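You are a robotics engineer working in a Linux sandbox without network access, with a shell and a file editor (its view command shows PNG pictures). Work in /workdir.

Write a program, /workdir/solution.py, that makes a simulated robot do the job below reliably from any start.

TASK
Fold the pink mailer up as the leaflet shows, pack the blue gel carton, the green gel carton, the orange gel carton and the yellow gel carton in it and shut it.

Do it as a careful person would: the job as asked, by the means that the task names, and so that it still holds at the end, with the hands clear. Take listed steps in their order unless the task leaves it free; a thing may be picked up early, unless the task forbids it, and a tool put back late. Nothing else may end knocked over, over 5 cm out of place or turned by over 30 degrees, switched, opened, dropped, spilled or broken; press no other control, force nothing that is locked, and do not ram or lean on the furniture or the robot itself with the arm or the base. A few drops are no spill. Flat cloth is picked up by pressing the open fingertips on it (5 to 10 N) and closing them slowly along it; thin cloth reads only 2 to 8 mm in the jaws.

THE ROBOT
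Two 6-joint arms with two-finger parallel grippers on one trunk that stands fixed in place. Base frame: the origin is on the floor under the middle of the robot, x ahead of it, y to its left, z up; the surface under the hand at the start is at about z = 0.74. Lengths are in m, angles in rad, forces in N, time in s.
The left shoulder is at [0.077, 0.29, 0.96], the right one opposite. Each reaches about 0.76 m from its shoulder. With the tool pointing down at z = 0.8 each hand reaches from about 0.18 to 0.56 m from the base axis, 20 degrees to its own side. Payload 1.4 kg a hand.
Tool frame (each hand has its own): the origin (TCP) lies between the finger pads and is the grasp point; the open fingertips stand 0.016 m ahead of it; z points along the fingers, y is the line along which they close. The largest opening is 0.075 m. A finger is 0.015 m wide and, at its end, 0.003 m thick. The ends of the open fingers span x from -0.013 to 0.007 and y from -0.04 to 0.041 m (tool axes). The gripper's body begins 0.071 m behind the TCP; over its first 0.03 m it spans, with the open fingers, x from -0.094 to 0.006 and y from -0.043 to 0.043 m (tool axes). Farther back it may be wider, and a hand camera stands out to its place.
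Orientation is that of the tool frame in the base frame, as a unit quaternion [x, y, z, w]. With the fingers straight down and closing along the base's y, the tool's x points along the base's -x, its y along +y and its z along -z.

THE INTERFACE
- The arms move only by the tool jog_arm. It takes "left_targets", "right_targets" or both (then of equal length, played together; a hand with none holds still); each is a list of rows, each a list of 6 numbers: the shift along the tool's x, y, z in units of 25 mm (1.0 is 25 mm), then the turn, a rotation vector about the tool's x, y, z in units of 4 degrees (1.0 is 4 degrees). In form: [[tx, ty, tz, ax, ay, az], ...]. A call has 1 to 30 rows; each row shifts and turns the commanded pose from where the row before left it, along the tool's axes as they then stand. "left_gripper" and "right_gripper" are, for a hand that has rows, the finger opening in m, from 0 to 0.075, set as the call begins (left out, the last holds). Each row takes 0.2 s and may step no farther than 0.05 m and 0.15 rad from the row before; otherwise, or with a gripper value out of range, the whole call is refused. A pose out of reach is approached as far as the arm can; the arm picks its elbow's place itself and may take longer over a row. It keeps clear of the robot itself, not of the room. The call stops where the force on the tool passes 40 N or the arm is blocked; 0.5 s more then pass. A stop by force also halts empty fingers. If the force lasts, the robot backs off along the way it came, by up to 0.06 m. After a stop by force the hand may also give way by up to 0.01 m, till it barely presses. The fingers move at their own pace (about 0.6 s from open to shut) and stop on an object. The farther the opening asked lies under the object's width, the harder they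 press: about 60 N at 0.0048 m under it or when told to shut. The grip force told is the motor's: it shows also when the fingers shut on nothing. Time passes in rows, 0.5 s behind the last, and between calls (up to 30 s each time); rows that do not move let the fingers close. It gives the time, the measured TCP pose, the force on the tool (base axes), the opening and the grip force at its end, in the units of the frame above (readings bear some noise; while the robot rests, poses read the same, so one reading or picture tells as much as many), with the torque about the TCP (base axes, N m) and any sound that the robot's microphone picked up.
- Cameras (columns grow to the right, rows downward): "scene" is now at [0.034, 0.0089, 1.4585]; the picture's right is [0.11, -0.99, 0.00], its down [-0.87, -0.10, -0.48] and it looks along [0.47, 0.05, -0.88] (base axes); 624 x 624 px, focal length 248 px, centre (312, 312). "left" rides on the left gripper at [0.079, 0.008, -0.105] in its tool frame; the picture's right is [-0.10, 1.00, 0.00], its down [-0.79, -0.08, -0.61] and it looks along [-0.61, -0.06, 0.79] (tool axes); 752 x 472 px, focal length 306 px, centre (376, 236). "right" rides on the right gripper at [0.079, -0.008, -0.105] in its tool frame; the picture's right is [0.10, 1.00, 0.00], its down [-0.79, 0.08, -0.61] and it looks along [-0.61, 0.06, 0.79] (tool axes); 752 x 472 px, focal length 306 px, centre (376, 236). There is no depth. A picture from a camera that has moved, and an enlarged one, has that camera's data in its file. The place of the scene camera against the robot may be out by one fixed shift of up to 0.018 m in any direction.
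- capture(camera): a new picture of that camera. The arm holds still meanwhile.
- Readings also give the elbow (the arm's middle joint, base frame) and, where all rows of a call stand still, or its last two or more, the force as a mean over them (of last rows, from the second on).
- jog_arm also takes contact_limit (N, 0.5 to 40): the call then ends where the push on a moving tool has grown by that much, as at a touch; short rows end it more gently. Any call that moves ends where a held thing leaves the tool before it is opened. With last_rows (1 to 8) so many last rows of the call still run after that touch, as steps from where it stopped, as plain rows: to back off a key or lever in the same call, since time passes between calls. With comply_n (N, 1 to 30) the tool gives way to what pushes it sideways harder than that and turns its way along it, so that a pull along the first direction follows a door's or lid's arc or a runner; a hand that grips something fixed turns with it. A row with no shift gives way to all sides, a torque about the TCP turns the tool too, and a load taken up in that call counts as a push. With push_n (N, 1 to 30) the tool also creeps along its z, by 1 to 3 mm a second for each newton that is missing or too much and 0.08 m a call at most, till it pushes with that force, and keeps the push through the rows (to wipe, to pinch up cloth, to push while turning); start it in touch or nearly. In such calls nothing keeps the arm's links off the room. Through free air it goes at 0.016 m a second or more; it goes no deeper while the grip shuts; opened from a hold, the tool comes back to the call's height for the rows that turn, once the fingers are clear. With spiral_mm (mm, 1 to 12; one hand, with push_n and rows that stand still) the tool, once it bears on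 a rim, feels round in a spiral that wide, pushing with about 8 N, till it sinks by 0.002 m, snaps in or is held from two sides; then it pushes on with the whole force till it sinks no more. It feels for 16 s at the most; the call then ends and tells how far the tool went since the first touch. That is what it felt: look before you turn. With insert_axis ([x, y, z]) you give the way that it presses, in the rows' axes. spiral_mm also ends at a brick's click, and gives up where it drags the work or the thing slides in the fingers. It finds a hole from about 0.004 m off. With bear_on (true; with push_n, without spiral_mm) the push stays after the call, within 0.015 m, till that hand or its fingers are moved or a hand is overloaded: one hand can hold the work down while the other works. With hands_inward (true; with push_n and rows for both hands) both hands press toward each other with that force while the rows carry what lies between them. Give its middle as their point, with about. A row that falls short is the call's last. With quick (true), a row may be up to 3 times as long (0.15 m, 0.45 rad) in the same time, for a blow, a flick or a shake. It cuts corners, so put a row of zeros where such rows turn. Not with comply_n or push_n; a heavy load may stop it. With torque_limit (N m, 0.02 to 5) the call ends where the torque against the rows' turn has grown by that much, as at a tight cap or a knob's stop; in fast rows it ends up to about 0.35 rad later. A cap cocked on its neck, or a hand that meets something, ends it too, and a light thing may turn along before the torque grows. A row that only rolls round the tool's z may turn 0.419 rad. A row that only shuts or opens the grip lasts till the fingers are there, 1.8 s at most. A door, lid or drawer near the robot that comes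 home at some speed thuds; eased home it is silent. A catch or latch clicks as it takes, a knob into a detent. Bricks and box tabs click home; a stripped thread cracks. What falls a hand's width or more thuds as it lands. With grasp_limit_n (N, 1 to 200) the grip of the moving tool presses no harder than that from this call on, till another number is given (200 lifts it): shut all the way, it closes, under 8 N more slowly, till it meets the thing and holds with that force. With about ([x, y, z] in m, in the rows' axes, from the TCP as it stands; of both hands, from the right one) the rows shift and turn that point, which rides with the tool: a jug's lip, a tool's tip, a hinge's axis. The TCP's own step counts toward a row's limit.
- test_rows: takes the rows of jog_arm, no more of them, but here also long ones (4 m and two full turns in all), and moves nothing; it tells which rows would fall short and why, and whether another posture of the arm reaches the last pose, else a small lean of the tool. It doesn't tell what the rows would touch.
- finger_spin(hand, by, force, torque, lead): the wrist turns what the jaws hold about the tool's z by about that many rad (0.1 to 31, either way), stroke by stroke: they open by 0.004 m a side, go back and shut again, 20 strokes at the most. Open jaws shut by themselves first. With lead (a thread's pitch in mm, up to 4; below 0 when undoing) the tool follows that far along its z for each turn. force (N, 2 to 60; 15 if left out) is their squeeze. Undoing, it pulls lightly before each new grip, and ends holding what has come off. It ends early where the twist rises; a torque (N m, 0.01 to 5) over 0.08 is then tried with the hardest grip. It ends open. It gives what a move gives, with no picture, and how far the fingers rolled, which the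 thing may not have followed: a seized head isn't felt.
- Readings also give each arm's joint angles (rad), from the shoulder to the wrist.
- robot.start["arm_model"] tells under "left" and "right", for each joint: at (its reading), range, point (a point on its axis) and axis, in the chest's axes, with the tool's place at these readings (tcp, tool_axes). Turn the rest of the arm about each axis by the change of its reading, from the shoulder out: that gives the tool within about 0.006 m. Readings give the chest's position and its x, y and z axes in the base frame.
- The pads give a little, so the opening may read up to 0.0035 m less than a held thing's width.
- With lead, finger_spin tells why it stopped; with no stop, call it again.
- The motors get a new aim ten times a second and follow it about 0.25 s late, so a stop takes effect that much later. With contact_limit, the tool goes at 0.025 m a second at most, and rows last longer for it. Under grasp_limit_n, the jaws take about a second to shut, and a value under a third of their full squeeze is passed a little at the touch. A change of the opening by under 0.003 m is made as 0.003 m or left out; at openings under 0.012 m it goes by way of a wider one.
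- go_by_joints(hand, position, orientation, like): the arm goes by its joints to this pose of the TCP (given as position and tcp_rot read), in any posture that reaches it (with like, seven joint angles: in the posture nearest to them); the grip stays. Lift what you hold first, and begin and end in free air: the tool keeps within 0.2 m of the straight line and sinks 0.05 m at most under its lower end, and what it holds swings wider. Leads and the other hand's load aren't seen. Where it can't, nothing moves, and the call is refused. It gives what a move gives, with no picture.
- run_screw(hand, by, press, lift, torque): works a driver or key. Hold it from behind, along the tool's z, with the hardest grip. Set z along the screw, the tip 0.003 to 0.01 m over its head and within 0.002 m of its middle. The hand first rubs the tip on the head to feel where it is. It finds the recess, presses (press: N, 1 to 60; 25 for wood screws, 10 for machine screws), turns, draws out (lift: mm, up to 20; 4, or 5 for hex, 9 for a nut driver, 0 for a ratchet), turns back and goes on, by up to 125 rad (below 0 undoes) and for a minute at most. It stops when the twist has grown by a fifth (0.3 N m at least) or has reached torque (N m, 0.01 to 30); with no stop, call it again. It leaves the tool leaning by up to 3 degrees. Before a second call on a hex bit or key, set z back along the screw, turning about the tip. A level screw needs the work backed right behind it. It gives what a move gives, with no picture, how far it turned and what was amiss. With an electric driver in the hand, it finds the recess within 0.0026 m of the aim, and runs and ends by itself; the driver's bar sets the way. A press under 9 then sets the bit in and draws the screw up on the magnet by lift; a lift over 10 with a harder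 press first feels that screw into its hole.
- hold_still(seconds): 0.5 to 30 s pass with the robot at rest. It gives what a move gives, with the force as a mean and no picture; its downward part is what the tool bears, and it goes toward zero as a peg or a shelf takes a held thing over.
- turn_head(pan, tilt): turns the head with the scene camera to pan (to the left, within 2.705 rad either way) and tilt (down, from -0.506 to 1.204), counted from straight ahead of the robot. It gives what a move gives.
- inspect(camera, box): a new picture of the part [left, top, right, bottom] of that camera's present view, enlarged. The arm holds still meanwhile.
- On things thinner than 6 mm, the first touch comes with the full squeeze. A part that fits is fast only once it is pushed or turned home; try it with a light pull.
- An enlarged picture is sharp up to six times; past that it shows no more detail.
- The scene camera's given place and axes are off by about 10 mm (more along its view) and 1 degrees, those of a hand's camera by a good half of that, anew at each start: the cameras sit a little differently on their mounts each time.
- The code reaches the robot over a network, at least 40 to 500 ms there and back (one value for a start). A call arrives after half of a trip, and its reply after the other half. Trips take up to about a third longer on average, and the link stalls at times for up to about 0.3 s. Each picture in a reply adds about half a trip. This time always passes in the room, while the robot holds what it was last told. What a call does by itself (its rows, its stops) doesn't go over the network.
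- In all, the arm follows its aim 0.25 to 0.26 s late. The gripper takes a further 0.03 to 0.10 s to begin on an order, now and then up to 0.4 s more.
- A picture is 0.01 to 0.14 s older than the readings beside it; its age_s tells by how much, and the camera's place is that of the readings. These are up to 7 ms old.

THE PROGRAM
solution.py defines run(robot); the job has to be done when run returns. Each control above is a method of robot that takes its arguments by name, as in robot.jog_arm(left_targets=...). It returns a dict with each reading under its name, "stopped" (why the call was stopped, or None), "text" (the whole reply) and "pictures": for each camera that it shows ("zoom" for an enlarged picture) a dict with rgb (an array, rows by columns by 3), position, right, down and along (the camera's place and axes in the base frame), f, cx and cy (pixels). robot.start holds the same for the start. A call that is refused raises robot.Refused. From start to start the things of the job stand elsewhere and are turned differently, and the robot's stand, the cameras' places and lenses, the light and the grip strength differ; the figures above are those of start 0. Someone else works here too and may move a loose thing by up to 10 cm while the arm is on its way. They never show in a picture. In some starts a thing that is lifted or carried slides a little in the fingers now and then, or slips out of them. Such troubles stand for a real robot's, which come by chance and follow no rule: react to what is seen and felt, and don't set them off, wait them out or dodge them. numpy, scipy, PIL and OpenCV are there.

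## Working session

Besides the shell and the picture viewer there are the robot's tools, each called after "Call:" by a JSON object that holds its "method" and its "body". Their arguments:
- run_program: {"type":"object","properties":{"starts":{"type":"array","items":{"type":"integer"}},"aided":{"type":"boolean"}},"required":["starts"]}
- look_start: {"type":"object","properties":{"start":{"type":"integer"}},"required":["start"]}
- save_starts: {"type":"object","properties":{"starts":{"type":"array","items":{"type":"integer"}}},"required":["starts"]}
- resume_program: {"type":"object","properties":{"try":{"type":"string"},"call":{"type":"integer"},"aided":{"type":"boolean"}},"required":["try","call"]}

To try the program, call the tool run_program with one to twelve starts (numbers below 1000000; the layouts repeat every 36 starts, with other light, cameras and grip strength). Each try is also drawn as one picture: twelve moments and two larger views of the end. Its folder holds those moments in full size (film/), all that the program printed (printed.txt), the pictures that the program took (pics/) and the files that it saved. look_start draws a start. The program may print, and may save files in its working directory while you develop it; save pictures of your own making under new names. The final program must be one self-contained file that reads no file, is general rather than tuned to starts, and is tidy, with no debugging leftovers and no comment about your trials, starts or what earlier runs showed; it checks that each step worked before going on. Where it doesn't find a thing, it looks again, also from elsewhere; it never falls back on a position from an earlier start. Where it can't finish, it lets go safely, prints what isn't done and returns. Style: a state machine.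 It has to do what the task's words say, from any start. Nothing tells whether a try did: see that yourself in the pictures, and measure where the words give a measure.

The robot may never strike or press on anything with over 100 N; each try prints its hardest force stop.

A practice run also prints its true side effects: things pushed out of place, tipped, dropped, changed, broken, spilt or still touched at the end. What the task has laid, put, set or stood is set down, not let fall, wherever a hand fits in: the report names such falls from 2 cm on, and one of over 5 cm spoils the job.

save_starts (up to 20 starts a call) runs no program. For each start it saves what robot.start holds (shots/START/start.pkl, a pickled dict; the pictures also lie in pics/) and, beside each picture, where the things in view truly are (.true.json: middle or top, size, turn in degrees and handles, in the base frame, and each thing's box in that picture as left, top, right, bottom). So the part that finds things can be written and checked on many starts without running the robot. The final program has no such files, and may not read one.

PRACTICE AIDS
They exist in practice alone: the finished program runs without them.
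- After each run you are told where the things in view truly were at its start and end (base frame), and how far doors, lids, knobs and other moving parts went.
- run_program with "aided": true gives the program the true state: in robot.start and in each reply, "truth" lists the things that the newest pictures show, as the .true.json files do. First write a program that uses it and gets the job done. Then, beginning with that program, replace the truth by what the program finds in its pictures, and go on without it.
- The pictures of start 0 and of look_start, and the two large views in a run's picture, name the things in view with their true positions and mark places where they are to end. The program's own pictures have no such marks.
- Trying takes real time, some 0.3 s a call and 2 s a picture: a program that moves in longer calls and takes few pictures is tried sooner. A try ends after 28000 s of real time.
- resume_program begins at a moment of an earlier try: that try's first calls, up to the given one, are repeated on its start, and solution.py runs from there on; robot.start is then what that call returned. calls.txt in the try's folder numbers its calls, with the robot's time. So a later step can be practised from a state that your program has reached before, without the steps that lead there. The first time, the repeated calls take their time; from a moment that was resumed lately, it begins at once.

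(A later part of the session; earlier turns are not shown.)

```bash
cd /workdir && cat src/00_head.py src/10_kin.py src/20_card.py src/30_world.py
```

```text
"""Fold the pink mailer, pack the four gel cartons and shut it.

Lengths are in mm and angles in rad, unless a name or comment says otherwise.
"""
import cv2
import numpy as np
from scipy.ndimage import gaussian_filter1d, map_coordinates, minimum_filter1d
from scipy.optimize import least_squares
from scipy.spatial.transform import Rotation

DEG = np.pi / 180
TABLE = 740.0
UP = np.array([0.0, 0.0, 1.0])


class Trouble(Exception):
    """A step could not be planned or did not work."""


def turn(vector):
    """Rotation matrices of rotation vectors."""
    vector = np.asarray(vector, float)
    return Rotation.from_rotvec(vector.reshape(-1, 3)).as_matrix().reshape(vector.shape + (3,))


def turn_vector(matrix):
    """Rotation vectors of rotation matrices."""
    return Rotation.from_matrix(matrix.reshape(-1, 3, 3)).as_rotvec().reshape(matrix.shape[:-1])


def about(axis, angle):
    """Rotation matrices about the x (0), y (1) or z (2) axis."""
    angle = np.asarray(angle, float)
    i, j = (axis + 1) % 3, (axis + 2) % 3
    matrix = np.zeros(angle.shape + (3, 3))
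    matrix[..., axis, axis] = 1
    matrix[..., i, i] = matrix[..., j, j] = np.cos(angle)
    matrix[..., j, i] = np.sin(angle)
    matrix[..., i, j] = -np.sin(angle)
    return matrix


def unit(vector):
    vector = np.asarray(vector, float)
    return vector / (np.linalg.norm(vector, axis=-1, keepdims=True) + 1e-12)


def tool_axes(z, x):
    """Tool orientation with the fingers along z and the x axis as near to x as can be."""
    z, x = unit(z), np.asarray(x, float)
    x = unit(x - z * (x * z).sum(-1, keepdims=True))
    return np.stack([x, np.cross(z, x), np.broadcast_to(z, x.shape)], -1)


def apply(matrix, vector):
    return np.einsum('...ij,...j->...i', matrix, vector)
# ---------------------------------------------------------------- arm kinematics

UPPER_ARM, FOREARM, WRIST_LINK, SHOULDER_OUT, ELBOW_ZERO = 264.0, 252.2, 73.7, 20.0, 0.2402
WRIST_TO_TCP = np.array([44.0, 0.0, 166.6])
JOINT_LOW = np.array([-2.5, -1.536, 0.42, -1.536, -1.536, -2.059])
JOINT_HIGH = np.array([2.5, 2.059, 3.054, 1.536, 1.536, 2.059])
STIFFNESS = np.array([80.0, 80.0, 80.0, 10.0, 10.0, 10.0]) * 1000
TIP = np.array([0.0, 0.0, 16.0])


def arm_base(side):
    return np.array([60.0, 300.0 * side, 960.0])


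def arm_chain(q, side):
    """Shoulder, elbow, the two wrist joints, the TCP and the tool axes at joint angles q."""
    swing, shoulder, elbow, bend, yaw, roll = np.moveaxis(np.asarray(q, float), -1, 0)
    pitch = shoulder + elbow + bend
    out = np.stack([np.cos(swing), np.sin(swing), 0 * swing], -1)
    points = [arm_base(side) + SHOULDER_OUT * out]
    for length, angle in ((UPPER_ARM, shoulder), (FOREARM, shoulder + elbow - ELBOW_ZERO), (WRIST_LINK, pitch)):
        points.append(points[-1] + length * (np.sin(angle)[..., None] * out + np.cos(angle)[..., None] * UP))
    axes = about(2, swing) @ about(1, pitch) @ about(0, -yaw) @ about(2, roll)
    return points, points[-1] + axes @ WRIST_TO_TCP, axes


def tool_pose(q, side):
    return arm_chain(q, side)[1:]


def joints_for(tcp, axes, side):
    """Joint angles that give a tool pose; nan where it is out of reach."""
    wrist = tcp - axes @ WRIST_TO_TCP - arm_base(side)
    swing = np.arctan2(wrist[..., 1], wrist[..., 0])
    local = about(2, -swing) @ axes
    pitch = np.arctan2(local[..., 0, 2], local[..., 2, 2]) % (2 * np.pi)
    yaw = np.arcsin(np.clip(local[..., 1, 2], -1, 1))
    roll = np.arctan2(local[..., 1, 0], local[..., 1, 1])
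    out = np.hypot(wrist[..., 0], wrist[..., 1]) - SHOULDER_OUT - WRIST_LINK * np.sin(pitch)
    up = wrist[..., 2] - WRIST_LINK * np.cos(pitch)
    cosine = (out ** 2 + up ** 2 - UPPER_ARM ** 2 - FOREARM ** 2) / (2 * UPPER_ARM * FOREARM)
    fold = np.where(abs(cosine) <= 1, np.arccos(np.clip(cosine, -1, 1)), np.nan)
    shoulder = np.arctan2(out, up) - np.arctan2(FOREARM * np.sin(fold), UPPER_ARM + FOREARM * np.cos(fold))
    elbow = fold + ELBOW_ZERO
    return np.stack([swing, shoulder, elbow, pitch - shoulder - elbow, yaw, roll], -1)


def spot_rates(q, side, spot):
    """How a spot of the tool moves with each joint (one row for each joint)."""
    tcp, axes = tool_pose(q[..., None, :] + 1e-5 * np.eye(7, 6), side)
    places = tcp + apply(axes, spot)
    return (places[..., :6, :] - places[..., 6:, :]) / 1e-5


def joint_room(q):
    """How far the nearest joint is from its end; negative where q is not feasible."""
    return np.nan_to_num(np.minimum(q - JOINT_LOW, JOINT_HIGH - q).min(-1), nan=-1.0)


def gravity_load(q):
    """Rough torque (N m) that the arm's weight puts on each joint."""
    def energy(angles):
        (_, elbow, bend, wrist), _, axes = arm_chain(angles, 1)
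        hand = wrist + axes @ np.array([8.0, 0.0, 75.0])
        return 9.81e-3 * (1.15 * elbow + 0.5 * bend + 0.8 * wrist + 0.7 * hand)[..., 2]
    q = np.asarray(q, float)[..., None, :]
    step = 1e-4 * np.eye(6)
    return (energy(q + step) - energy(q - step)) / 2e-4
# ---------------------------------------------------------------- the mailer
# Its own frame: u to the right, v from the front wall toward the lid, w up from the middle of the board.

BOARD = 2.8
HALF_DEPTH, HALF_WIDTH, WALL = 66.5, 108.3, 63.0
EAR_AT, WING_AT, LID_AT, TUCK_AT, LID_DEPTH = 105.0, 96.6, 129.5, 258.5, 129.0
EAR_SHAPE = [(105, 69.8), (163.5, 69.8), (167.2, 73.3), (167.2, 111.8), (142.2, 125.1), (105, 127.8)]
WING_SHAPE = [(96.6, 131.8), (106.1, 133.8), (115.5, 138.9), (124.8, 147.3), (134.1, 158.4), (143.3, 174.2),
              (150.6, 187.2), (150.6, 233.5), (96.6, 251.9)]
TUCK_SHAPE = [(92.4, 258.5), (92.4, 293), (90, 303.5), (83, 311.5), (71, 315)]
SIDES = {1: 'right', -1: 'left'}


class Panel:
    """A rigid part of the blank: its outline when flat and the crease that joins it to its parent."""

    def __init__(self, parent, hinge, outward, outline):
        self.parent = parent
        self.hinge = np.array([*hinge, 0.0])
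        self.outward = np.array([*outward, 0.0])
        self.axis = np.cross(self.outward, UP)
        outline = np.array(outline, float)
        edges = np.roll(outline, -1, 0) - outline
        if (outline[:, 0] * edges[:, 1] - outline[:, 1] * edges[:, 0]).sum() < 0:
            outline = outline[::-1]
            edges = np.roll(outline, -1, 0) - outline
        self.outline = np.c_[outline, np.zeros(len(outline))]
        self.normals = unit(np.c_[edges[:, 1], -edges[:, 0], np.zeros(len(outline))])
        self.offsets = (self.normals * self.outline).sum(1)
        self.middle = self.outline.mean(0)
        self.radius = np.linalg.norm(self.outline - self.middle, axis=1).max()


def make_panels():
    def rectangle(u0, u1, v0, v1):
        return [(u0, v0), (u1, v0), (u1, v1), (u0, v1)]

    panels = {
        'base': Panel(None, (0, 0), (0, 1), rectangle(-HALF_WIDTH, HALF_WIDTH, -HALF_DEPTH, HALF_DEPTH)),
        'front': Panel('base', (0, -HALF_DEPTH), (0, -1), rectangle(-EAR_AT, EAR_AT, -LID_AT, -HALF_DEPTH)),
        'back': Panel('base', (0, HALF_DEPTH), (0, 1), rectangle(-EAR_AT, EAR_AT, HALF_DEPTH, LID_AT)),
        'lid': Panel('back', (0, LID_AT), (0, 1), rectangle(-WING_AT, WING_AT, LID_AT, TUCK_AT)),
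        'tuck': Panel('lid', (0, TUCK_AT), (0, 1), TUCK_SHAPE + [(-u, v) for u, v in TUCK_SHAPE[::-1]])}
    for side, name in SIDES.items():
        for part, parent, at, shape in (
                ('front ear', 'front', EAR_AT, [(u, -v) for u, v in EAR_SHAPE]),
                ('back ear', 'back', EAR_AT, EAR_SHAPE),
                ('outer', 'base', HALF_WIDTH, rectangle(HALF_WIDTH, 171.3, -68, 68)),
                ('top', name + ' outer', 171.3, rectangle(171.3, 178.1, -64.4, 64.4)),
                ('inner', name + ' top', 178.1, [(178.1, -64.3), (238.9, -60.8), (238.9, 60.8), (178.1, 64.3)]),
                ('wing', 'lid', WING_AT, WING_SHAPE)):
            panels[f'{name} {part}'] = Panel(parent, (side * at, 0), (side, 0), [(side * u, v) for u, v in shape])
    return panels


PANELS = make_panels()


class Mailer:
    """Where the mailer lies and how far each crease is folded."""

    def __init__(self, place, axes, angles=None):
        self.place, self.axes = np.array(place, float), axes
        self.angles = {**dict.fromkeys(PANELS, 0.0), **(angles or {})}
        self.frames = {'base': (self.place, axes)}
        for name, panel in PANELS.items():
            if panel.parent:
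                origin, parent_axes = self.frames[panel.parent]
                own_axes = parent_axes @ about(int(panel.axis[0] == 0), panel.axis.sum() * self.angles[name])
                self.frames[name] = origin + (parent_axes - own_axes) @ panel.hinge, own_axes

    @classmethod
    def lying(cls, x, y, heading, angles=None):
        return cls((x, y, TABLE + BOARD / 2), about(2, heading), angles)

    @property
    def heading(self):
        return np.arctan2(self.axes[1, 0], self.axes[0, 0])

    def folded(self, angles):
        return Mailer(self.place, self.axes, {**self.angles, **angles})

    def point(self, name, flat):
        """Where points of a panel, given as on the flat blank, are now."""
        origin, axes = self.frames[name]
        return origin + np.asarray(flat, float) @ axes.T

    def way(self, name, flat):
        return np.asarray(flat, float) @ self.frames[name][1].T

    def distance(self, name, points):
        """Distance of points from a panel's surface."""
        panel, (origin, axes) = PANELS[name], self.frames[name]
        normals = np.vstack([panel.normals, UP]) @ axes.T
        offsets = np.append(panel.offsets, 0) + normals @ origin
        values = normals.astype(points.dtype) @ points.T - offsets[:, None].astype(points.dtype)
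        return np.hypot(np.maximum(values[:-1].max(0), 0), values[-1]) - BOARD / 2
# ---------------------------------------------------------------- room for the arms
# An arm is a set of balls; the fingers, which have to work close to the card, get many small ones.

WANTED_ROOM, LEAST_ROOM = 12.0, 5.0


def finger_balls():
    balls = []
    for z, thickness, count in ((14.5, 3, 3), (11, 3.5, 3), (7, 4.3, 3), (2, 5, 4), (-4, 6.2, 4), (-11, 7.7, 4),
                                (-19, 9.8, 4), (-28, 12.5, 4), (-39, 16, 4), (-52, 21, 4), (-63, 22, 4)):
        back = max(-7 - 1.04 * (16 - z), -92)
        for x in np.linspace(7 - thickness / 2, back + thickness / 2 + 1.5, count):
            balls.append((x, thickness / 2, z, thickness / 2))
    return np.array(balls)


FINE_FINGER = finger_balls()
ROUGH_FINGER = np.array([(0, 2, 10, 8), (-8, 3, -8, 15), (-10, 7, -36, 19), (-42, 7, -36, 17), (-10, 11, -60, 19),
                         (-45, 11, -60, 19), (-76, 11, -60, 17)], float)
PALM = np.array([(x, y, -86, 16) for x in (-78, -55, -32, -10) for y in (-28, 0, 28)]
                + [(-44, 0, -114, 31), (-44, 0, -140, 31), (-44, 0, -168, 37), (86, 0, -118, 23)]
                + [(x, 0, -126, 12) for x in (0, 20, 40, 60)], float)
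LINKS = np.array([(0, 0.35, 45), (0, 0.6, 45), (0, 0.82, 48), (1, 0.0, 55), (1, 0.25, 45), (1, 0.45, 38),
                  (1, 0.62, 36), (1, 0.8, 36), (2, 0.0, 40), (2, 0.5, 38)])


def hand_balls(gap, finger=ROUGH_FINGER):
    """The hand's balls in the tool frame (x, y, z, radius), the fingers' first."""
    finger = finger + (0, gap / 2, 0, 0)
    return np.vstack([finger, finger * (1, -1, 1, 1), PALM])


def placed(balls, tcp, axes):
    middles = tcp[..., None, :] + balls[:, :3] @ np.swapaxes(axes, -1, -2)
    return np.concatenate([middles, np.broadcast_to(balls[:, 3:], middles.shape[:-1] + (1,))], -1).astype('f4')


def link_balls(joints):
    joints, link = np.stack(joints, -2), LINKS[:, 0].astype(int)
    middles = joints[..., link, :] + LINKS[:, 1:2] * (joints[..., link + 1, :] - joints[..., link, :])
    return np.concatenate([middles, np.broadcast_to(LINKS[:, 2:], middles.shape[:-1] + (1,))], -1).astype('f4')


def arm_balls(q, side, gap):
    joints, tcp, axes = arm_chain(q, side)
    return np.concatenate([placed(hand_balls(gap), tcp, axes), link_balls(joints)], -2)


def card_room(mailer, balls, wanted, names=PANELS):
    """Free distance of each ball from the named panels and the table, exact up to the wanted one."""
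    points, radii = np.ascontiguousarray(balls[..., :3]).reshape(-1, 3), balls[..., 3].ravel()
    result = points[:, 2] - TABLE
    for name in names:
        origin, axes = mailer.frames[name]
        near = np.flatnonzero(abs(points @ axes[:, 2].astype('f4') - np.float32(origin @ axes[:, 2]))
                              < radii + (wanted + BOARD))
        if len(near):
            result[near] = np.minimum(result[near], mailer.distance(name, points[near]))
    return (result - radii).reshape(balls.shape[:-1])


def hand_room(mailer, tcp, axes, gap, wanted, touch=False, held=()):
    """Least free distance of the hand from the card and the table; the fingers may meet the held panels.

    With touch, the distance of a finger's part counts the more, the nearer that part is to the tip.
    """
    balls = hand_balls(gap, FINE_FINGER)
    fingers = 2 * len(FINE_FINGER)
    room = card_room(mailer, placed(balls[fingers:], tcp, axes), wanted).min(-1)
    free = room > 0
    finger_room = card_room(mailer, placed(balls[:fingers], tcp[free], axes[free]), wanted, PANELS.keys() - set(held))
    if touch:
        share = np.clip((np.linalg.norm(balls[:fingers, ::2] - TIP[::2], axis=1) - 8) / 75, 0, 1)
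        least, enough = -1.3 + share * (LEAST_ROOM + 1.3), -0.8 + share * (WANTED_ROOM + 0.8)
        finger_room = LEAST_ROOM + (finger_room - least) * (WANTED_ROOM - LEAST_ROOM) / (enough - least)
    room[free] = np.minimum(room[free], finger_room.min(-1))
    return np.minimum(room, wanted)


def ball_room(balls, others, wanted):
    """Free distance of each ball from a set of other balls, exact up to the wanted one."""
    flat = balls.reshape(-1, 4)
    low, high = (others[:, :3] - others[:, 3:]).min(0), (others[:, :3] + others[:, 3:]).max(0)
    near = np.flatnonzero(np.maximum(low - flat[:, :3], flat[:, :3] - high).max(1) < flat[:, 3] + wanted)
    result = np.full(len(flat), 1e3, 'f4')
    centre = others[0, :3]
    far = others[:, :3] - centre
    for part in np.array_split(near, 1 + len(near) * len(others) // 1000000):
        own = flat[part, :3] - centre
        squares = (own ** 2).sum(1)[:, None] + (far ** 2).sum(1) - 2 * own @ far.T
        result[part] = (np.sqrt(np.maximum(squares, 0)) - others[:, 3]).min(1, initial=1e3) - flat[part, 3]
    return result.reshape(balls.shape[:-1])


class Block:
    """An upright box that the arms keep away from."""

    def __init__(self, middle, size, heading=0.0):
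        self.middle, self.half = np.array(middle, 'f4'), np.array(size, 'f4') / 2
        self.axes = about(2, heading).astype('f4')

    def room(self, balls):
        beyond = abs((balls[..., :3] - self.middle) @ self.axes) - self.half
        outside = np.maximum(beyond, 0)
        return np.sqrt(np.einsum('...i,...i', outside, outside)) - balls[..., 3]


TRUNK = [Block((30, 0, 820), (270, 860, 160)), Block((0, 0, 1200), (90, 90, 700)),
         Block((60, 300, 940), (110, 110, 140)), Block((60, -300, 940), (110, 110, 140))]
ARM_GAP = 14.0


class Scene:
    """All that one arm has to keep clear of."""

    def __init__(self, mailer, blocks=(), other=None, load=None):
        self.mailer, self.blocks, self.other, self.load = mailer, list(blocks), other, load

    def outer_room(self, q, side, gap, wanted):
        """Least free distance from all but the card and the table."""
        balls = arm_balls(q, side, gap)
        room = np.min([block.room(balls[:, :-len(LINKS)]).min(1) for block in TRUNK], axis=0)
        for block in self.blocks:
            room = np.minimum(room, block.room(balls).min(1))
        if self.other is not None:
            room = np.minimum(room, ball_room(balls, self.other, wanted + ARM_GAP).min(1) - ARM_GAP)
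        return room

    def room(self, q, side, gap, wanted):
        """Least free distance of the arm and its load in each posture of q, up to the wanted one."""
        joints, tcp, axes = arm_chain(q, side)
        rest = link_balls(joints)
        room = np.minimum(self.outer_room(q, side, gap, wanted), hand_room(self.mailer, tcp, axes, gap, wanted))
        if self.load is not None:
            load = placed(self.load, tcp, axes)
            rest = np.concatenate([rest, load], 1)
            room = np.min([room] + [block.room(load).min(1) for block in TRUNK + self.blocks], axis=0)
        return np.minimum(room, card_room(self.mailer, rest, wanted).min(1))


JOINT_REACH = np.array([450.0, 500.0, 400.0, 260.0, 190.0, 90.0])


def joint_line(a, b, step=8.0):
    """Postures from a (left out) to b, so close that no part of the arm moves much over step between two."""
    count = int(np.linalg.norm((b - a) * JOINT_REACH) / step) + 1
    return a + (b - a) * np.arange(1, count + 1)[:, None] / count


def find_path(scene, side, gap, start, goal, room=20.0):
    """Corner postures of a free path between two postures (two trees grown toward each other, then shortened)."""
    ends = np.array([start, goal])
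    end_room = scene.room(ends, side, gap, room)

    def free_part(a, b):
        line = joint_line(a, b)
        away = np.linalg.norm((line[:, None] - ends) * JOINT_REACH, axis=-1)
        needed = np.minimum(end_room - 1.5 + 0.1 * away, room - 0.01).min(1)
        blocked = np.flatnonzero(scene.room(line, side, gap, room) < needed)
        return (line, True) if not len(blocked) else (line[:blocked[0]], False)

    def trace(tree, index):
        return [] if index < 0 else trace(tree, tree[1][index]) + [tree[0][index]]

    def grow(tree, target, limit):
        spans = np.linalg.norm((np.array(tree[0]) - target) * JOINT_REACH, axis=1)
        near = int(spans.argmin())
        share = min(1.0, limit / max(spans[near], 1e-6))
        line, whole = free_part(tree[0][near], tree[0][near] + share * (target - tree[0][near]))
        if len(line):
            tree[0].append(line[-1] if whole else line[len(line) // 2])
            tree[1].append(near)
        return len(line) > 0, whole and share == 1.0

    if free_part(start, goal)[1]:
        return [start, goal]
    random = np.random.default_rng(0)
    trees = ([start], [-1]), ([goal], [-1])
    for attempt in range(3000):
        tree, other = trees[attempt % 2], trees[1 - attempt % 2]
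        centre = start + random.random() * (goal - start) if random.random() < 0.6 else tree[0][0]
        spread = random.choice([40, 100, 250]) / np.maximum(JOINT_REACH, 200)
        target = np.clip(centre + spread * random.normal(size=6), JOINT_LOW + 0.03, JOINT_HIGH - 0.03)
        if grow(tree, target, 150)[0] and grow(other, tree[0][-1], 1e9)[1]:
            break
    else:
        raise Trouble('no free path for the arm')
    path = trace(trees[0], len(trees[0][0]) - 1) + trace(trees[1], len(trees[1][0]) - 1)[-2::-1]
    for _ in range(40):
        if len(path) < 3:
            break
        i, j = sorted(random.choice(len(path) - 1, 2, replace=False))
        a, b = (path[k] + random.random() * (path[k + 1] - path[k]) for k in (i, j))
        if free_part(a, b)[1]:
            path = path[:i + 1] + [a, b] + path[j + 1:]
    return path
```

```bash
cd /workdir && cat src/35_tracks.py src/37_moves.py
```

```text
# ---------------------------------------------------------------- tracks
# A track is a row of stations in the mailer's frame. Each station offers the same number of tool poses (ways); the
# planner picks one way for each station, changing between neighbouring ways only.

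WANTED_JOINT_ROOM, LEAST_JOINT_ROOM, MOST_STRAIN = 0.3, 0.07, 0.16


def tool_grid():
    """Orientations of a tool that points down or aslant, and for each its neighbours."""
    ways = []
    for tilt in np.arange(0, 73, 12) * DEG:
        for heading in np.linspace(0, 2 * np.pi, max(1, round(28 * np.sin(tilt))), endpoint=False):
            lean = turn(tilt * np.array([np.cos(heading), np.sin(heading), 0]))
            ways.append(lean @ about(2, np.arange(20) * np.pi / 10) @ about(1, np.pi))
    ways = np.concatenate(ways)
    quaternions = Rotation.from_matrix(ways).as_quat().astype('f4')
    nearness = abs(quaternions @ quaternions.T)
    neighbours = np.argsort(-nearness, axis=1)[:, :13]
    apart = 2 * np.arccos(np.minimum(np.take_along_axis(nearness, neighbours, 1), 1))
    return ways, neighbours, 3 * apart ** 2


GRID, GRID_NEIGHBOURS, GRID_STEP_COST = tool_grid()


def at_origin(angles):
    return Mailer.lying(0, 0, 0, angles)


def shortfall(value, wanted, least):
    """0 from the wanted value up, 1 at the least one and infinite below it."""
    return np.where(value >= least, (np.maximum(wanted - value, 0) / (wanted - least)) ** 2, np.inf)


class Station:
    """Tool poses to choose from, the mailer's shape meanwhile and the force that the fingertips are to exert."""

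    def __init__(self, mailer, tips, axes, gap=0.0, touch=True, held=(), force=None, cost=0.0, spot=TIP):
        self.mailer, self.gap, self.touch, self.force = mailer, gap, touch, force
        self.axes, self.spot = axes, np.broadcast_to(spot, (len(axes), 3))
        self.tcp = tips - axes @ TIP
        self.cost = cost + np.zeros(len(axes))
        self.allow_for([mailer], held)

    def allow_for(self, shapes, held=()):
        """Add what it costs that the hand comes near the card in any of some shapes."""
        ways = np.flatnonzero(np.isfinite(self.cost))
        room = [hand_room(shape, self.tcp[ways], self.axes[ways], self.gap, WANTED_ROOM, self.touch, held) for shape in shapes]
        self.cost[ways] += shortfall(np.min(room, axis=0), WANTED_ROOM, LEAST_ROOM)


class Plan:
    """One arm's way along a track."""

    def __init__(self, track, side, ways, q, cost):
        self.track, self.side, self.ways, self.q, self.cost = track, side, ways, q, cost

    def balls(self):
        return np.concatenate([arm_balls(q, self.side, station.gap) for q, station in zip(self.q, self.track.stations)])


class Track:
    def __init__(self, stations, neighbours=None, step_cost=None, **facts):
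        count = len(stations[0].tcp)
        self.stations, self.facts = stations, facts
        self.neighbours = np.arange(count)[:, None] if neighbours is None else neighbours
        self.step_cost = np.zeros(self.neighbours.shape) if step_cost is None else step_cost
        self.cost = self.pruned(np.array([station.cost for station in stations]))

    def pruned(self, cost):
        """The costs, with the ways ruled out that no chain through all stations uses."""
        for order in (range(len(cost)), range(len(cost) - 1, -1, -1)):
            for before, now in zip(order, order[1:]):
                cost[now][np.isinf(cost[before][self.neighbours]).all(1)] = np.inf
        return cost

    def solve(self, mailer, side, blocks=(), other=None):
        """The cheapest plan for one arm with the mailer where it lies (or, from a list, at each station), or None."""
        cost, postures = self.cost.copy(), np.zeros(self.cost.shape + (6,))
        mailers = mailer if isinstance(mailer, list) else [mailer] * len(cost)
        for k, (station, mailer) in enumerate(zip(self.stations, mailers)):
            ways = np.flatnonzero(np.isfinite(cost[k] + (cost[k - 1][self.neighbours].min(1) if k else 0)))
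            postures[k, ways] = joints_for(station.tcp[ways] @ mailer.axes.T + mailer.place * (1, 1, 0),
                                           mailer.axes @ station.axes[ways], side)
            cost[k] += shortfall(joint_room(postures[k]), WANTED_JOINT_ROOM, LEAST_JOINT_ROOM)
            if np.isinf(cost[k]).all():
                return None
        cost = self.pruned(cost)
        checked = np.zeros(cost.shape, bool)
        for breadth in (0.3, 1.0, 3.0, np.inf):
            through, ways = self.cheapest(cost)
            if ways is None or checked[np.arange(len(ways)), ways].all():
                break
            for k, station in enumerate(self.stations):
                new = np.flatnonzero(~checked[k] & (through[k] < through[k].min() + breadth))
                if len(new):
                    cost[k, new] += self.arm_cost(station, new, Scene(mailers[k], blocks, other), side, postures[k, new])
                    checked[k, new] = True
        through, ways = self.cheapest(cost)
        if ways is None:
            return None
        return Plan(self, side, ways, postures[np.arange(len(ways)), ways], through[0].min() / len(ways))

    @staticmethod
    def arm_cost(station, ways, scene, side, q):
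        """What it costs that the arm comes near things, or that the command for a push comes near its limits."""
        shape = scene.mailer.folded(station.mailer.angles)
        room = np.minimum(scene.outer_room(q, side, station.gap, WANTED_ROOM),
                          card_room(shape, link_balls(arm_chain(q, side)[0]), WANTED_ROOM).min(1))
        cost = shortfall(room, WANTED_ROOM, LEAST_ROOM)
        if station.force is not None:
            command = q + spot_rates(q, side, station.spot[ways, None]) @ (shape.axes @ station.force) / STIFFNESS
            cost += shortfall(joint_room(command), 0.1, 0.04) + shortfall(-abs(command - q).max(1), -0.07, -MOST_STRAIN)
            cost += shortfall(Scene(None).outer_room(command, side, station.gap, WANTED_ROOM), WANTED_ROOM, LEAST_ROOM)
        return cost

    def cheapest(self, cost):
        """The cost of the best chain through each way of each station, and the best chain."""
        ahead, behind = cost.copy(), cost.copy()
        for k in range(1, len(cost)):
            behind[k] += (behind[k - 1][self.neighbours] + self.step_cost).min(1)
            ahead[-1 - k] += (ahead[-k][self.neighbours] + self.step_cost).min(1)
        if np.isinf(ahead[0]).all():
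            return None, None
        ways = [ahead[0].argmin()]
        for k in range(1, len(cost)):
            near = self.neighbours[ways[-1]]
            ways.append(near[(ahead[k][near] + self.step_cost[ways[-1]]).argmin()])
        return ahead + behind - np.where(np.isinf(cost), 0, cost), np.array(ways)


def solve_pair(work, hold, mailer, side, blocks):
    """Plans for a working arm and for the other arm, which holds the mailer down; None if they don't fit together."""
    first, holder = work.solve(mailer, side, blocks), hold.solve(mailer, -side, blocks)
    if not (first and holder):
        return None
    pairs = [(first, hold.solve(mailer, -side, blocks, first.balls()))]
    if not pairs[0][1] or pairs[0][1].cost > holder.cost + 0.3:
        pairs.append((work.solve(mailer, side, blocks, holder.balls()), holder))
    return min((pair for pair in pairs if all(pair)), key=lambda pair: pair[0].cost + pair[1].cost, default=None)
# ---------------------------------------------------------------- the tracks of the single folds

OVERFOLD = 140 * DEG
HOLD_PRESS = 18.0
CREASE = 1.3
PRY_BACK, PINCH_DEPTH = 4.0, 18.0


def kept(angle):
    """The angle that a crease springs back to from a fold."""
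    return 0.64 * (angle - 10 * DEG)


def combinations(*choices):
    return [column.ravel() for column in np.meshgrid(*choices, indexing='ij')]


def tip_reach(axes, normal):
    """How far a fingertip stands out from its middle in some direction."""
    x, y, z = np.moveaxis(normal @ axes, -1, 0)
    return (5.0 * abs(x) + 1.5 * abs(y) + 1.5 * (1 + z))[..., None]


def on_outside(mailer, name, flat, axes):
    """Where the shut fingertips are when they lie at a point behind a panel and the fingers touch its face or edge.

    Also gives how far the tips then stand off the panel.
    """
    panel, balls = PANELS[name], hand_balls(0, FINE_FINGER)[:2 * len(FINE_FINGER)]
    local = np.reshape(flat, (-1, 1, 3)) + (balls[:, :3] - TIP) @ np.swapaxes(mailer.frames[name][1].T @ axes, -1, -2)
    beyond = np.maximum((local @ panel.normals.T - panel.offsets).max(-1), 0)
    radii = balls[:, 3]
    depth = np.where(beyond < radii, local[..., 2] + np.sqrt(np.maximum(radii ** 2 - beyond ** 2, 0)), 0).max(-1)
    return mailer.point(name, flat - np.multiply.outer(depth + BOARD / 2, UP)), depth


def panel_spot(name, out, along):
    """The flat point of a panel that lies so far out from its crease and at that place along it."""
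    panel = PANELS[name]
    return panel.hinge + np.multiply.outer(out, panel.outward) + np.multiply.outer(along, abs(panel.axis))


def jaw_axes(closing, pointing, sign, lean):
    """Tools that close along a line and, from pointing one way, lean about that line."""
    y = np.multiply.outer(sign, closing)
    z = np.multiply.outer(np.cos(lean), pointing) + np.multiply.outer(np.sin(lean), np.cross(closing, pointing))
    return np.stack([np.cross(y, z), y, z], -1)


def pry_press(squeeze, roll):
    """How hard the inner finger has to press; less once the rising panel keeps it from sliding."""
    return (squeeze + 2.5) * np.interp(roll, [20 * DEG, 45 * DEG], [1.0, 0.72])


def pry_track(angles, name, length, places, top, squeeze=20.0):
    """One finger presses the parent just behind the crease, the other takes the edge, and the hand rolls over."""
    mailer, panel, rest = at_origin(angles), PANELS[name], angles.get(name, 0.0)
    sign, lean, along = combinations([1, -1], np.arange(-30, 31, 7.5) * DEG, places)
    axes = jaw_axes(panel.outward, -UP, sign, lean)
    width = length * np.cos(rest) + BOARD / 2 * np.sin(rest) + PRY_BACK
    anchor = panel_spot(name, -PRY_BACK, along) + UP * (TABLE + BOARD + 5.5 * abs(np.sin(lean))[:, None])
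    held = [other for other in PANELS if name in (other, PANELS[other].parent) and other != 'lid']

    def station(roll, angle, gap, back=0.0, **more):
        rolled = turn(roll * panel.axis)
        return Station(mailer.folded({name: angle}), anchor + rolled @ (panel.outward * gap / 2 + UP * back),
                       rolled @ axes, gap, held=held, **more)

    level = -BOARD / width if rest < 5 * DEG else 0.0
    stations = [station(level, rest, width + 4, 30 + 2 * length * np.sin(rest), touch=False, cost=8 * lean ** 2),
                station(level, rest, width + 4, 3)]
    inner = np.outer(sign, (0, -width / 2, 0))
    stations += [station(roll, rest + roll - level, width, force=-UP * pry_press(squeeze, roll), spot=TIP + inner)
                 for roll in np.linspace(level, top, 6)]
    stations += [station(top, kept(rest + top), width + 4, back, touch=back < 10) for back in (2, 35)]
    return Track(stations, name=name, width=width, inner=inner, top=top, squeeze=squeeze)


def hold_track(shapes, spots):
    """The shut fingers press the base down while the mailer goes through some shapes."""
    ways = GRID[(GRID[:, 2, 2] < -0.45) & (np.arange(len(GRID)) % 2 == 0)]
    spots = np.array(spots, float)
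    axes = np.tile(ways, (len(spots), 1, 1))
    tips = np.repeat(np.c_[spots, np.full(len(spots), TABLE + BOARD)], len(ways), 0) + UP * tip_reach(axes, UP)
    press = Station(shapes[0], tips, axes, force=-UP * HOLD_PRESS)
    press.allow_for(shapes[1:])
    above = [Station(shape, tips + UP * 25, axes, touch=False) for shape in (shapes[0], shapes[-1])]
    return Track([above[0], press, above[1]])


def free_track(stations, **facts):
    return Track(stations, GRID_NEIGHBOURS, GRID_STEP_COST, **facts)


def push_station(mailer, name, spot, push=0.0, away=0.0, back=0.0):
    """The shut fingers touch the outside of a panel, or stand away from it or drawn back."""
    tips, depth = on_outside(mailer, name, spot, GRID)
    normal = mailer.way(name, UP)
    return Station(mailer, tips - away * normal - back * GRID[:, :, 2], GRID, touch=not back, force=push * normal,
                   held=[] if away else [name], cost=0.3 * shortfall(-depth, -6.0, -14.0))


def fold_angles(first, last):
    """The angles of a crease on the way to a fold and, in three steps, back to where it then rests."""
    return np.r_[np.linspace(first, last, 2 + int((last - first) / (14 * DEG))), np.linspace(last, kept(last), 4)[1:]]


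def crease_moments(name, angles, rest):
    """The moment of a panel's crease while it goes through some angles; it grows no further once the crease gives."""
    outline, panel = PANELS[name].outline, PANELS[name]
    length = np.ptp(outline[abs((outline - panel.hinge) @ panel.outward) < 0.1] @ panel.axis)
    most = np.maximum(np.maximum.accumulate(angles), rest / 0.64 + 10 * DEG)
    return CREASE * length * (angles - kept(most)) / (most - kept(most))


def ear_track(angles, name, last):
    """The shut fingers come in behind an ear, push it over and let it spring back.

    They slide down the ear as it turns inward, which keeps its wall from being pushed over.
    """
    mailer, wall, folds = at_origin(angles), PANELS[name].parent, fold_angles(angles[name], last)
    heights = np.interp(np.maximum.accumulate(folds), [70 * DEG, 130 * DEG], [34.0, 20.0])
    spots = panel_spot(name, np.full(len(folds), 52.0), PANELS[wall].outward[1] * (HALF_DEPTH + heights))
    shapes = [mailer.folded({name: angle}) for angle in folds]
    stations = [push_station(mailer, name, spots[0], away=16.0, back=25.0), push_station(mailer, name, spots[0], away=8.0)]
    stations += [push_station(shape, name, spot, moment / 52)
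                 for shape, spot, moment in zip(shapes, spots, crease_moments(name, folds, angles[name]))]
    stations.append(push_station(shapes[-1], name, spots[-1], away=10.0, back=25.0))
    if wall == 'back':
        for station in stations:
            station.allow_for([station.mailer.folded({wall: angles[wall] + sway * DEG}) for sway in (-8, 8)], [name, wall])
    return free_track(stations)


def stepping(count, steps, reach=1):
    """Neighbours and their costs for ways whose last choice, one of some steps, may change from station to station."""
    index = np.arange(count)[:, None]
    change = np.clip(index % steps + np.arange(-reach, reach + 1), 0, steps - 1) - index % steps
    return index + change, 0.02 * change ** 2


def pinch_ways(name, edges, pointing, slants, bends=(0.0,)):
    """Ways to pinch a panel by its faces, coming in over one of some edge points and bending its crease some more.

    Gives two functions of the mailer's shape: the fingertips and tools that pinch, and the stations that lead there.
    """
    panel, edges = PANELS[name], np.c_[edges, np.zeros(len(edges))]
    sign, slant, index, bend = combinations([1, -1], slants, np.arange(len(edges)), bends)
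    grip = jaw_axes(UP, pointing, sign, slant)

    def pinch(shape, depth=PINCH_DEPTH):
        origin, axes = shape.frames[name]
        bent = axes @ turn(np.multiply.outer(bend, panel.axis))
        return origin + axes @ panel.hinge + apply(bent, edges[index] + depth * grip[:, :, 2] - panel.hinge), bent @ grip

    def lead_in(lying, pinched, cost=0.0):
        axes = pinch(pinched)[1]
        tips = lying.point(name, edges[index]) + PINCH_DEPTH * axes[:, :, 2] + 12 * sign[:, None] * axes[:, :, 1]
        return [Station(lying, tips - 40 * axes[:, :, 2], axes, 42.0, touch=False),
                Station(lying, tips, axes, 42.0, cost=cost)]

    return pinch, lead_in, bend


def wall_stations(shapes, name, pinch, held, costs):
    """A pinched wall goes through some shapes; the hand presses the base on the table, which takes the crease's moment."""
    angles = np.array([shape.angles[name] for shape in shapes])
    moments = crease_moments(name, angles, 0.0)
    panel, stations = PANELS[name], []
    for shape, moment, cost in zip(shapes, moments, costs):
        tips, axes = pinch(shape)
        press = 3 + moment / 80
        along = np.outer(np.clip(tips[:, 0], -90, 90), (1, 0, 0))
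        centre = shape.point('base', panel.hinge + along - moment / press * panel.outward)
        stations.append(Station(shape, tips, axes, BOARD, held=held, force=-UP * press, cost=cost,
                                spot=TIP + apply(np.swapaxes(axes, 1, 2), centre - tips)))
    return stations + [Station(shape, *pinch(shape), 30.0, held=held),
                       Station(shape, *pinch(shape, -30.0), 30.0, touch=False)]


def front_track(angles, lead, last):
    """The fingers come down over the edge of the front wall, pinch it and fold it over."""
    mailer, edges = at_origin(angles), [(u, -LID_AT) for u in (-80, -45, 45, 80)]
    pinch, lead_in, _ = pinch_ways('front', edges, (0, 1, 0), np.arange(-60, 61, 10) * DEG)
    shapes = [mailer.folded({'front': angle}) for angle in fold_angles(angles['front'] + lead, last)]
    return Track(lead_in(mailer, shapes[0]) + wall_stations(shapes, 'front', pinch, ['front'], np.zeros(len(shapes))))


def back_track(angles, side, lead, last):
    """The fingers pinch a back ear that stands off the table, and straighten it while they fold the back wall."""
    mailer, ear, bends = at_origin(angles), f'{SIDES[side]} back ear', np.arange(-20, 71, 10) * DEG
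    edges = [(side * u, v) for u, v in ((142, 125), (151, 120), (159, 116), (167, 108), (167, 96))]
    slants = np.r_[32:60:4, 60:101:8] * DEG
    pinch, lead_in, bend = pinch_ways(ear, edges, (0, -1, 0), -side * slants, bends)
    shapes = [mailer.folded({'back': angle, ear: 0.0}) for angle in fold_angles(angles['back'] + lead, last)]
    costs = [np.where(bend > 4 * max(90 * DEG - shape.angles['back'], 0) + DEG, np.inf, 0.3 * bend ** 2)
             for shape in shapes]
    stations = lead_in(mailer, shapes[0], shortfall(-abs(bend - angles[ear]), -15 * DEG, -45 * DEG))
    stations += wall_stations(shapes, 'back', pinch, ['back', ear], costs)
    return Track(stations, *stepping(len(bend), len(bends), 2), bend=bend)


# Angles of the outer wall, its top and the inner wall; how far out on the last the finger lies; the tool's tilt.
ROLL = np.array([(8, 5, 29, 53, 52), (22, 8, 32, 51, 52), (43, 8, 32, 49, 50), (63, 8, 32, 48, 47), (80, 9, 34, 48, 43),
                 (86, 18, 39, 48, 38), (87, 32, 40, 48, 32), (87, 46, 42, 47, 27), (87, 60, 48, 44, 21),
                 (88, 72, 56, 41, 14), (89, 82, 66, 38, 7), (90, 88, 78, 36, 2), (90, 90, 90, 36, 0)], float)


def roll_track(angles, side, steepness):
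    """One finger lifts the side flap and rolls it over; the other comes to lie outside the outer wall."""
    names = outer, top, inner = [f'{SIDES[side]} {part}' for part in ('outer', 'top', 'inner')]
    mailer, panel = at_origin(angles), PANELS[inner]
    held = names + [f'{SIDES[side]} {wall} ear' for wall in ('front', 'back')]
    sign, lean, along = combinations([1, -1], np.arange(-40, 41, 8) * DEG, [-30.0, -20.0, -10.0, 0.0, 10.0])
    upright = jaw_axes(panel.outward, -UP, sign, lean)
    axes, edge = turn(-steepness * ROLL[0, 4] * DEG * panel.axis) @ upright, 61 * np.cos(angles[inner])
    stations = []
    for out, height in ((edge + 26, 24), (edge + 14, 4), (edge - 8, 2.5)):
        tips = panel_spot(inner, out, along) + UP * (TABLE + height + tip_reach(axes, UP))
        stations.append(Station(mailer, tips, axes, touch=height < 20, held=names if out < edge else [], cost=lean ** 2))
    for *folds, out, tilt in ROLL:
        shape, total = mailer.folded(dict(zip(names, np.array(folds) * DEG))), sum(folds)
        tilted = turn(-tilt * DEG * np.interp(total, [100, 170], [steepness, 1]) * panel.axis)
        axes, across, normal = tilted @ upright, tilted @ panel.outward, shape.way(inner, UP)
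        tips = shape.point(inner, panel_spot(inner, out, along) - UP * BOARD / 2) - normal * tip_reach(axes, normal)
        gap, outside = 0.0, -shape.way(outer, UP)
        if total > 135:
            off = BOARD / 2 + np.interp(total, [170, 240], [3, 0])
            gap = min((off - (tips.mean(0) - shape.point(outer, PANELS[outer].hinge)) @ outside) / (across @ outside), 72)
        push = CREASE * 125 / out * np.interp(total, [20, 60, 120, 150, 240, 270], [0, 0.45, 0.55, 1, 1, 0])
        stations.append(Station(shape, tips + across * gap / 2, axes, gap, held=held, force=normal * push))
    middle = tips + across * gap / 2
    stations += [Station(shape, middle + UP * up, axes, 30.0, touch=up == 0, held=held) for up in (0, 60)]
    return Track(stations)


def drag_track(angles, count):
    """The fingers come down over the standing front wall and keep hold of it for some stations."""
    mailer, edges = at_origin(angles), [(u, -LID_AT) for u in (-70, -40, 40, 70)]
    pinch = pinch_ways('front', edges, (0, 1, 0), np.arange(-50, 51, 10) * DEG)[0]
    ends = [Station(mailer, *pinch(mailer, -25.0), 30.0, touch=False), Station(mailer, *pinch(mailer), 30.0, held=['front'])]
    return Track(ends + [Station(mailer, *pinch(mailer), BOARD, held=['front'])] * count + ends[::-1])
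```

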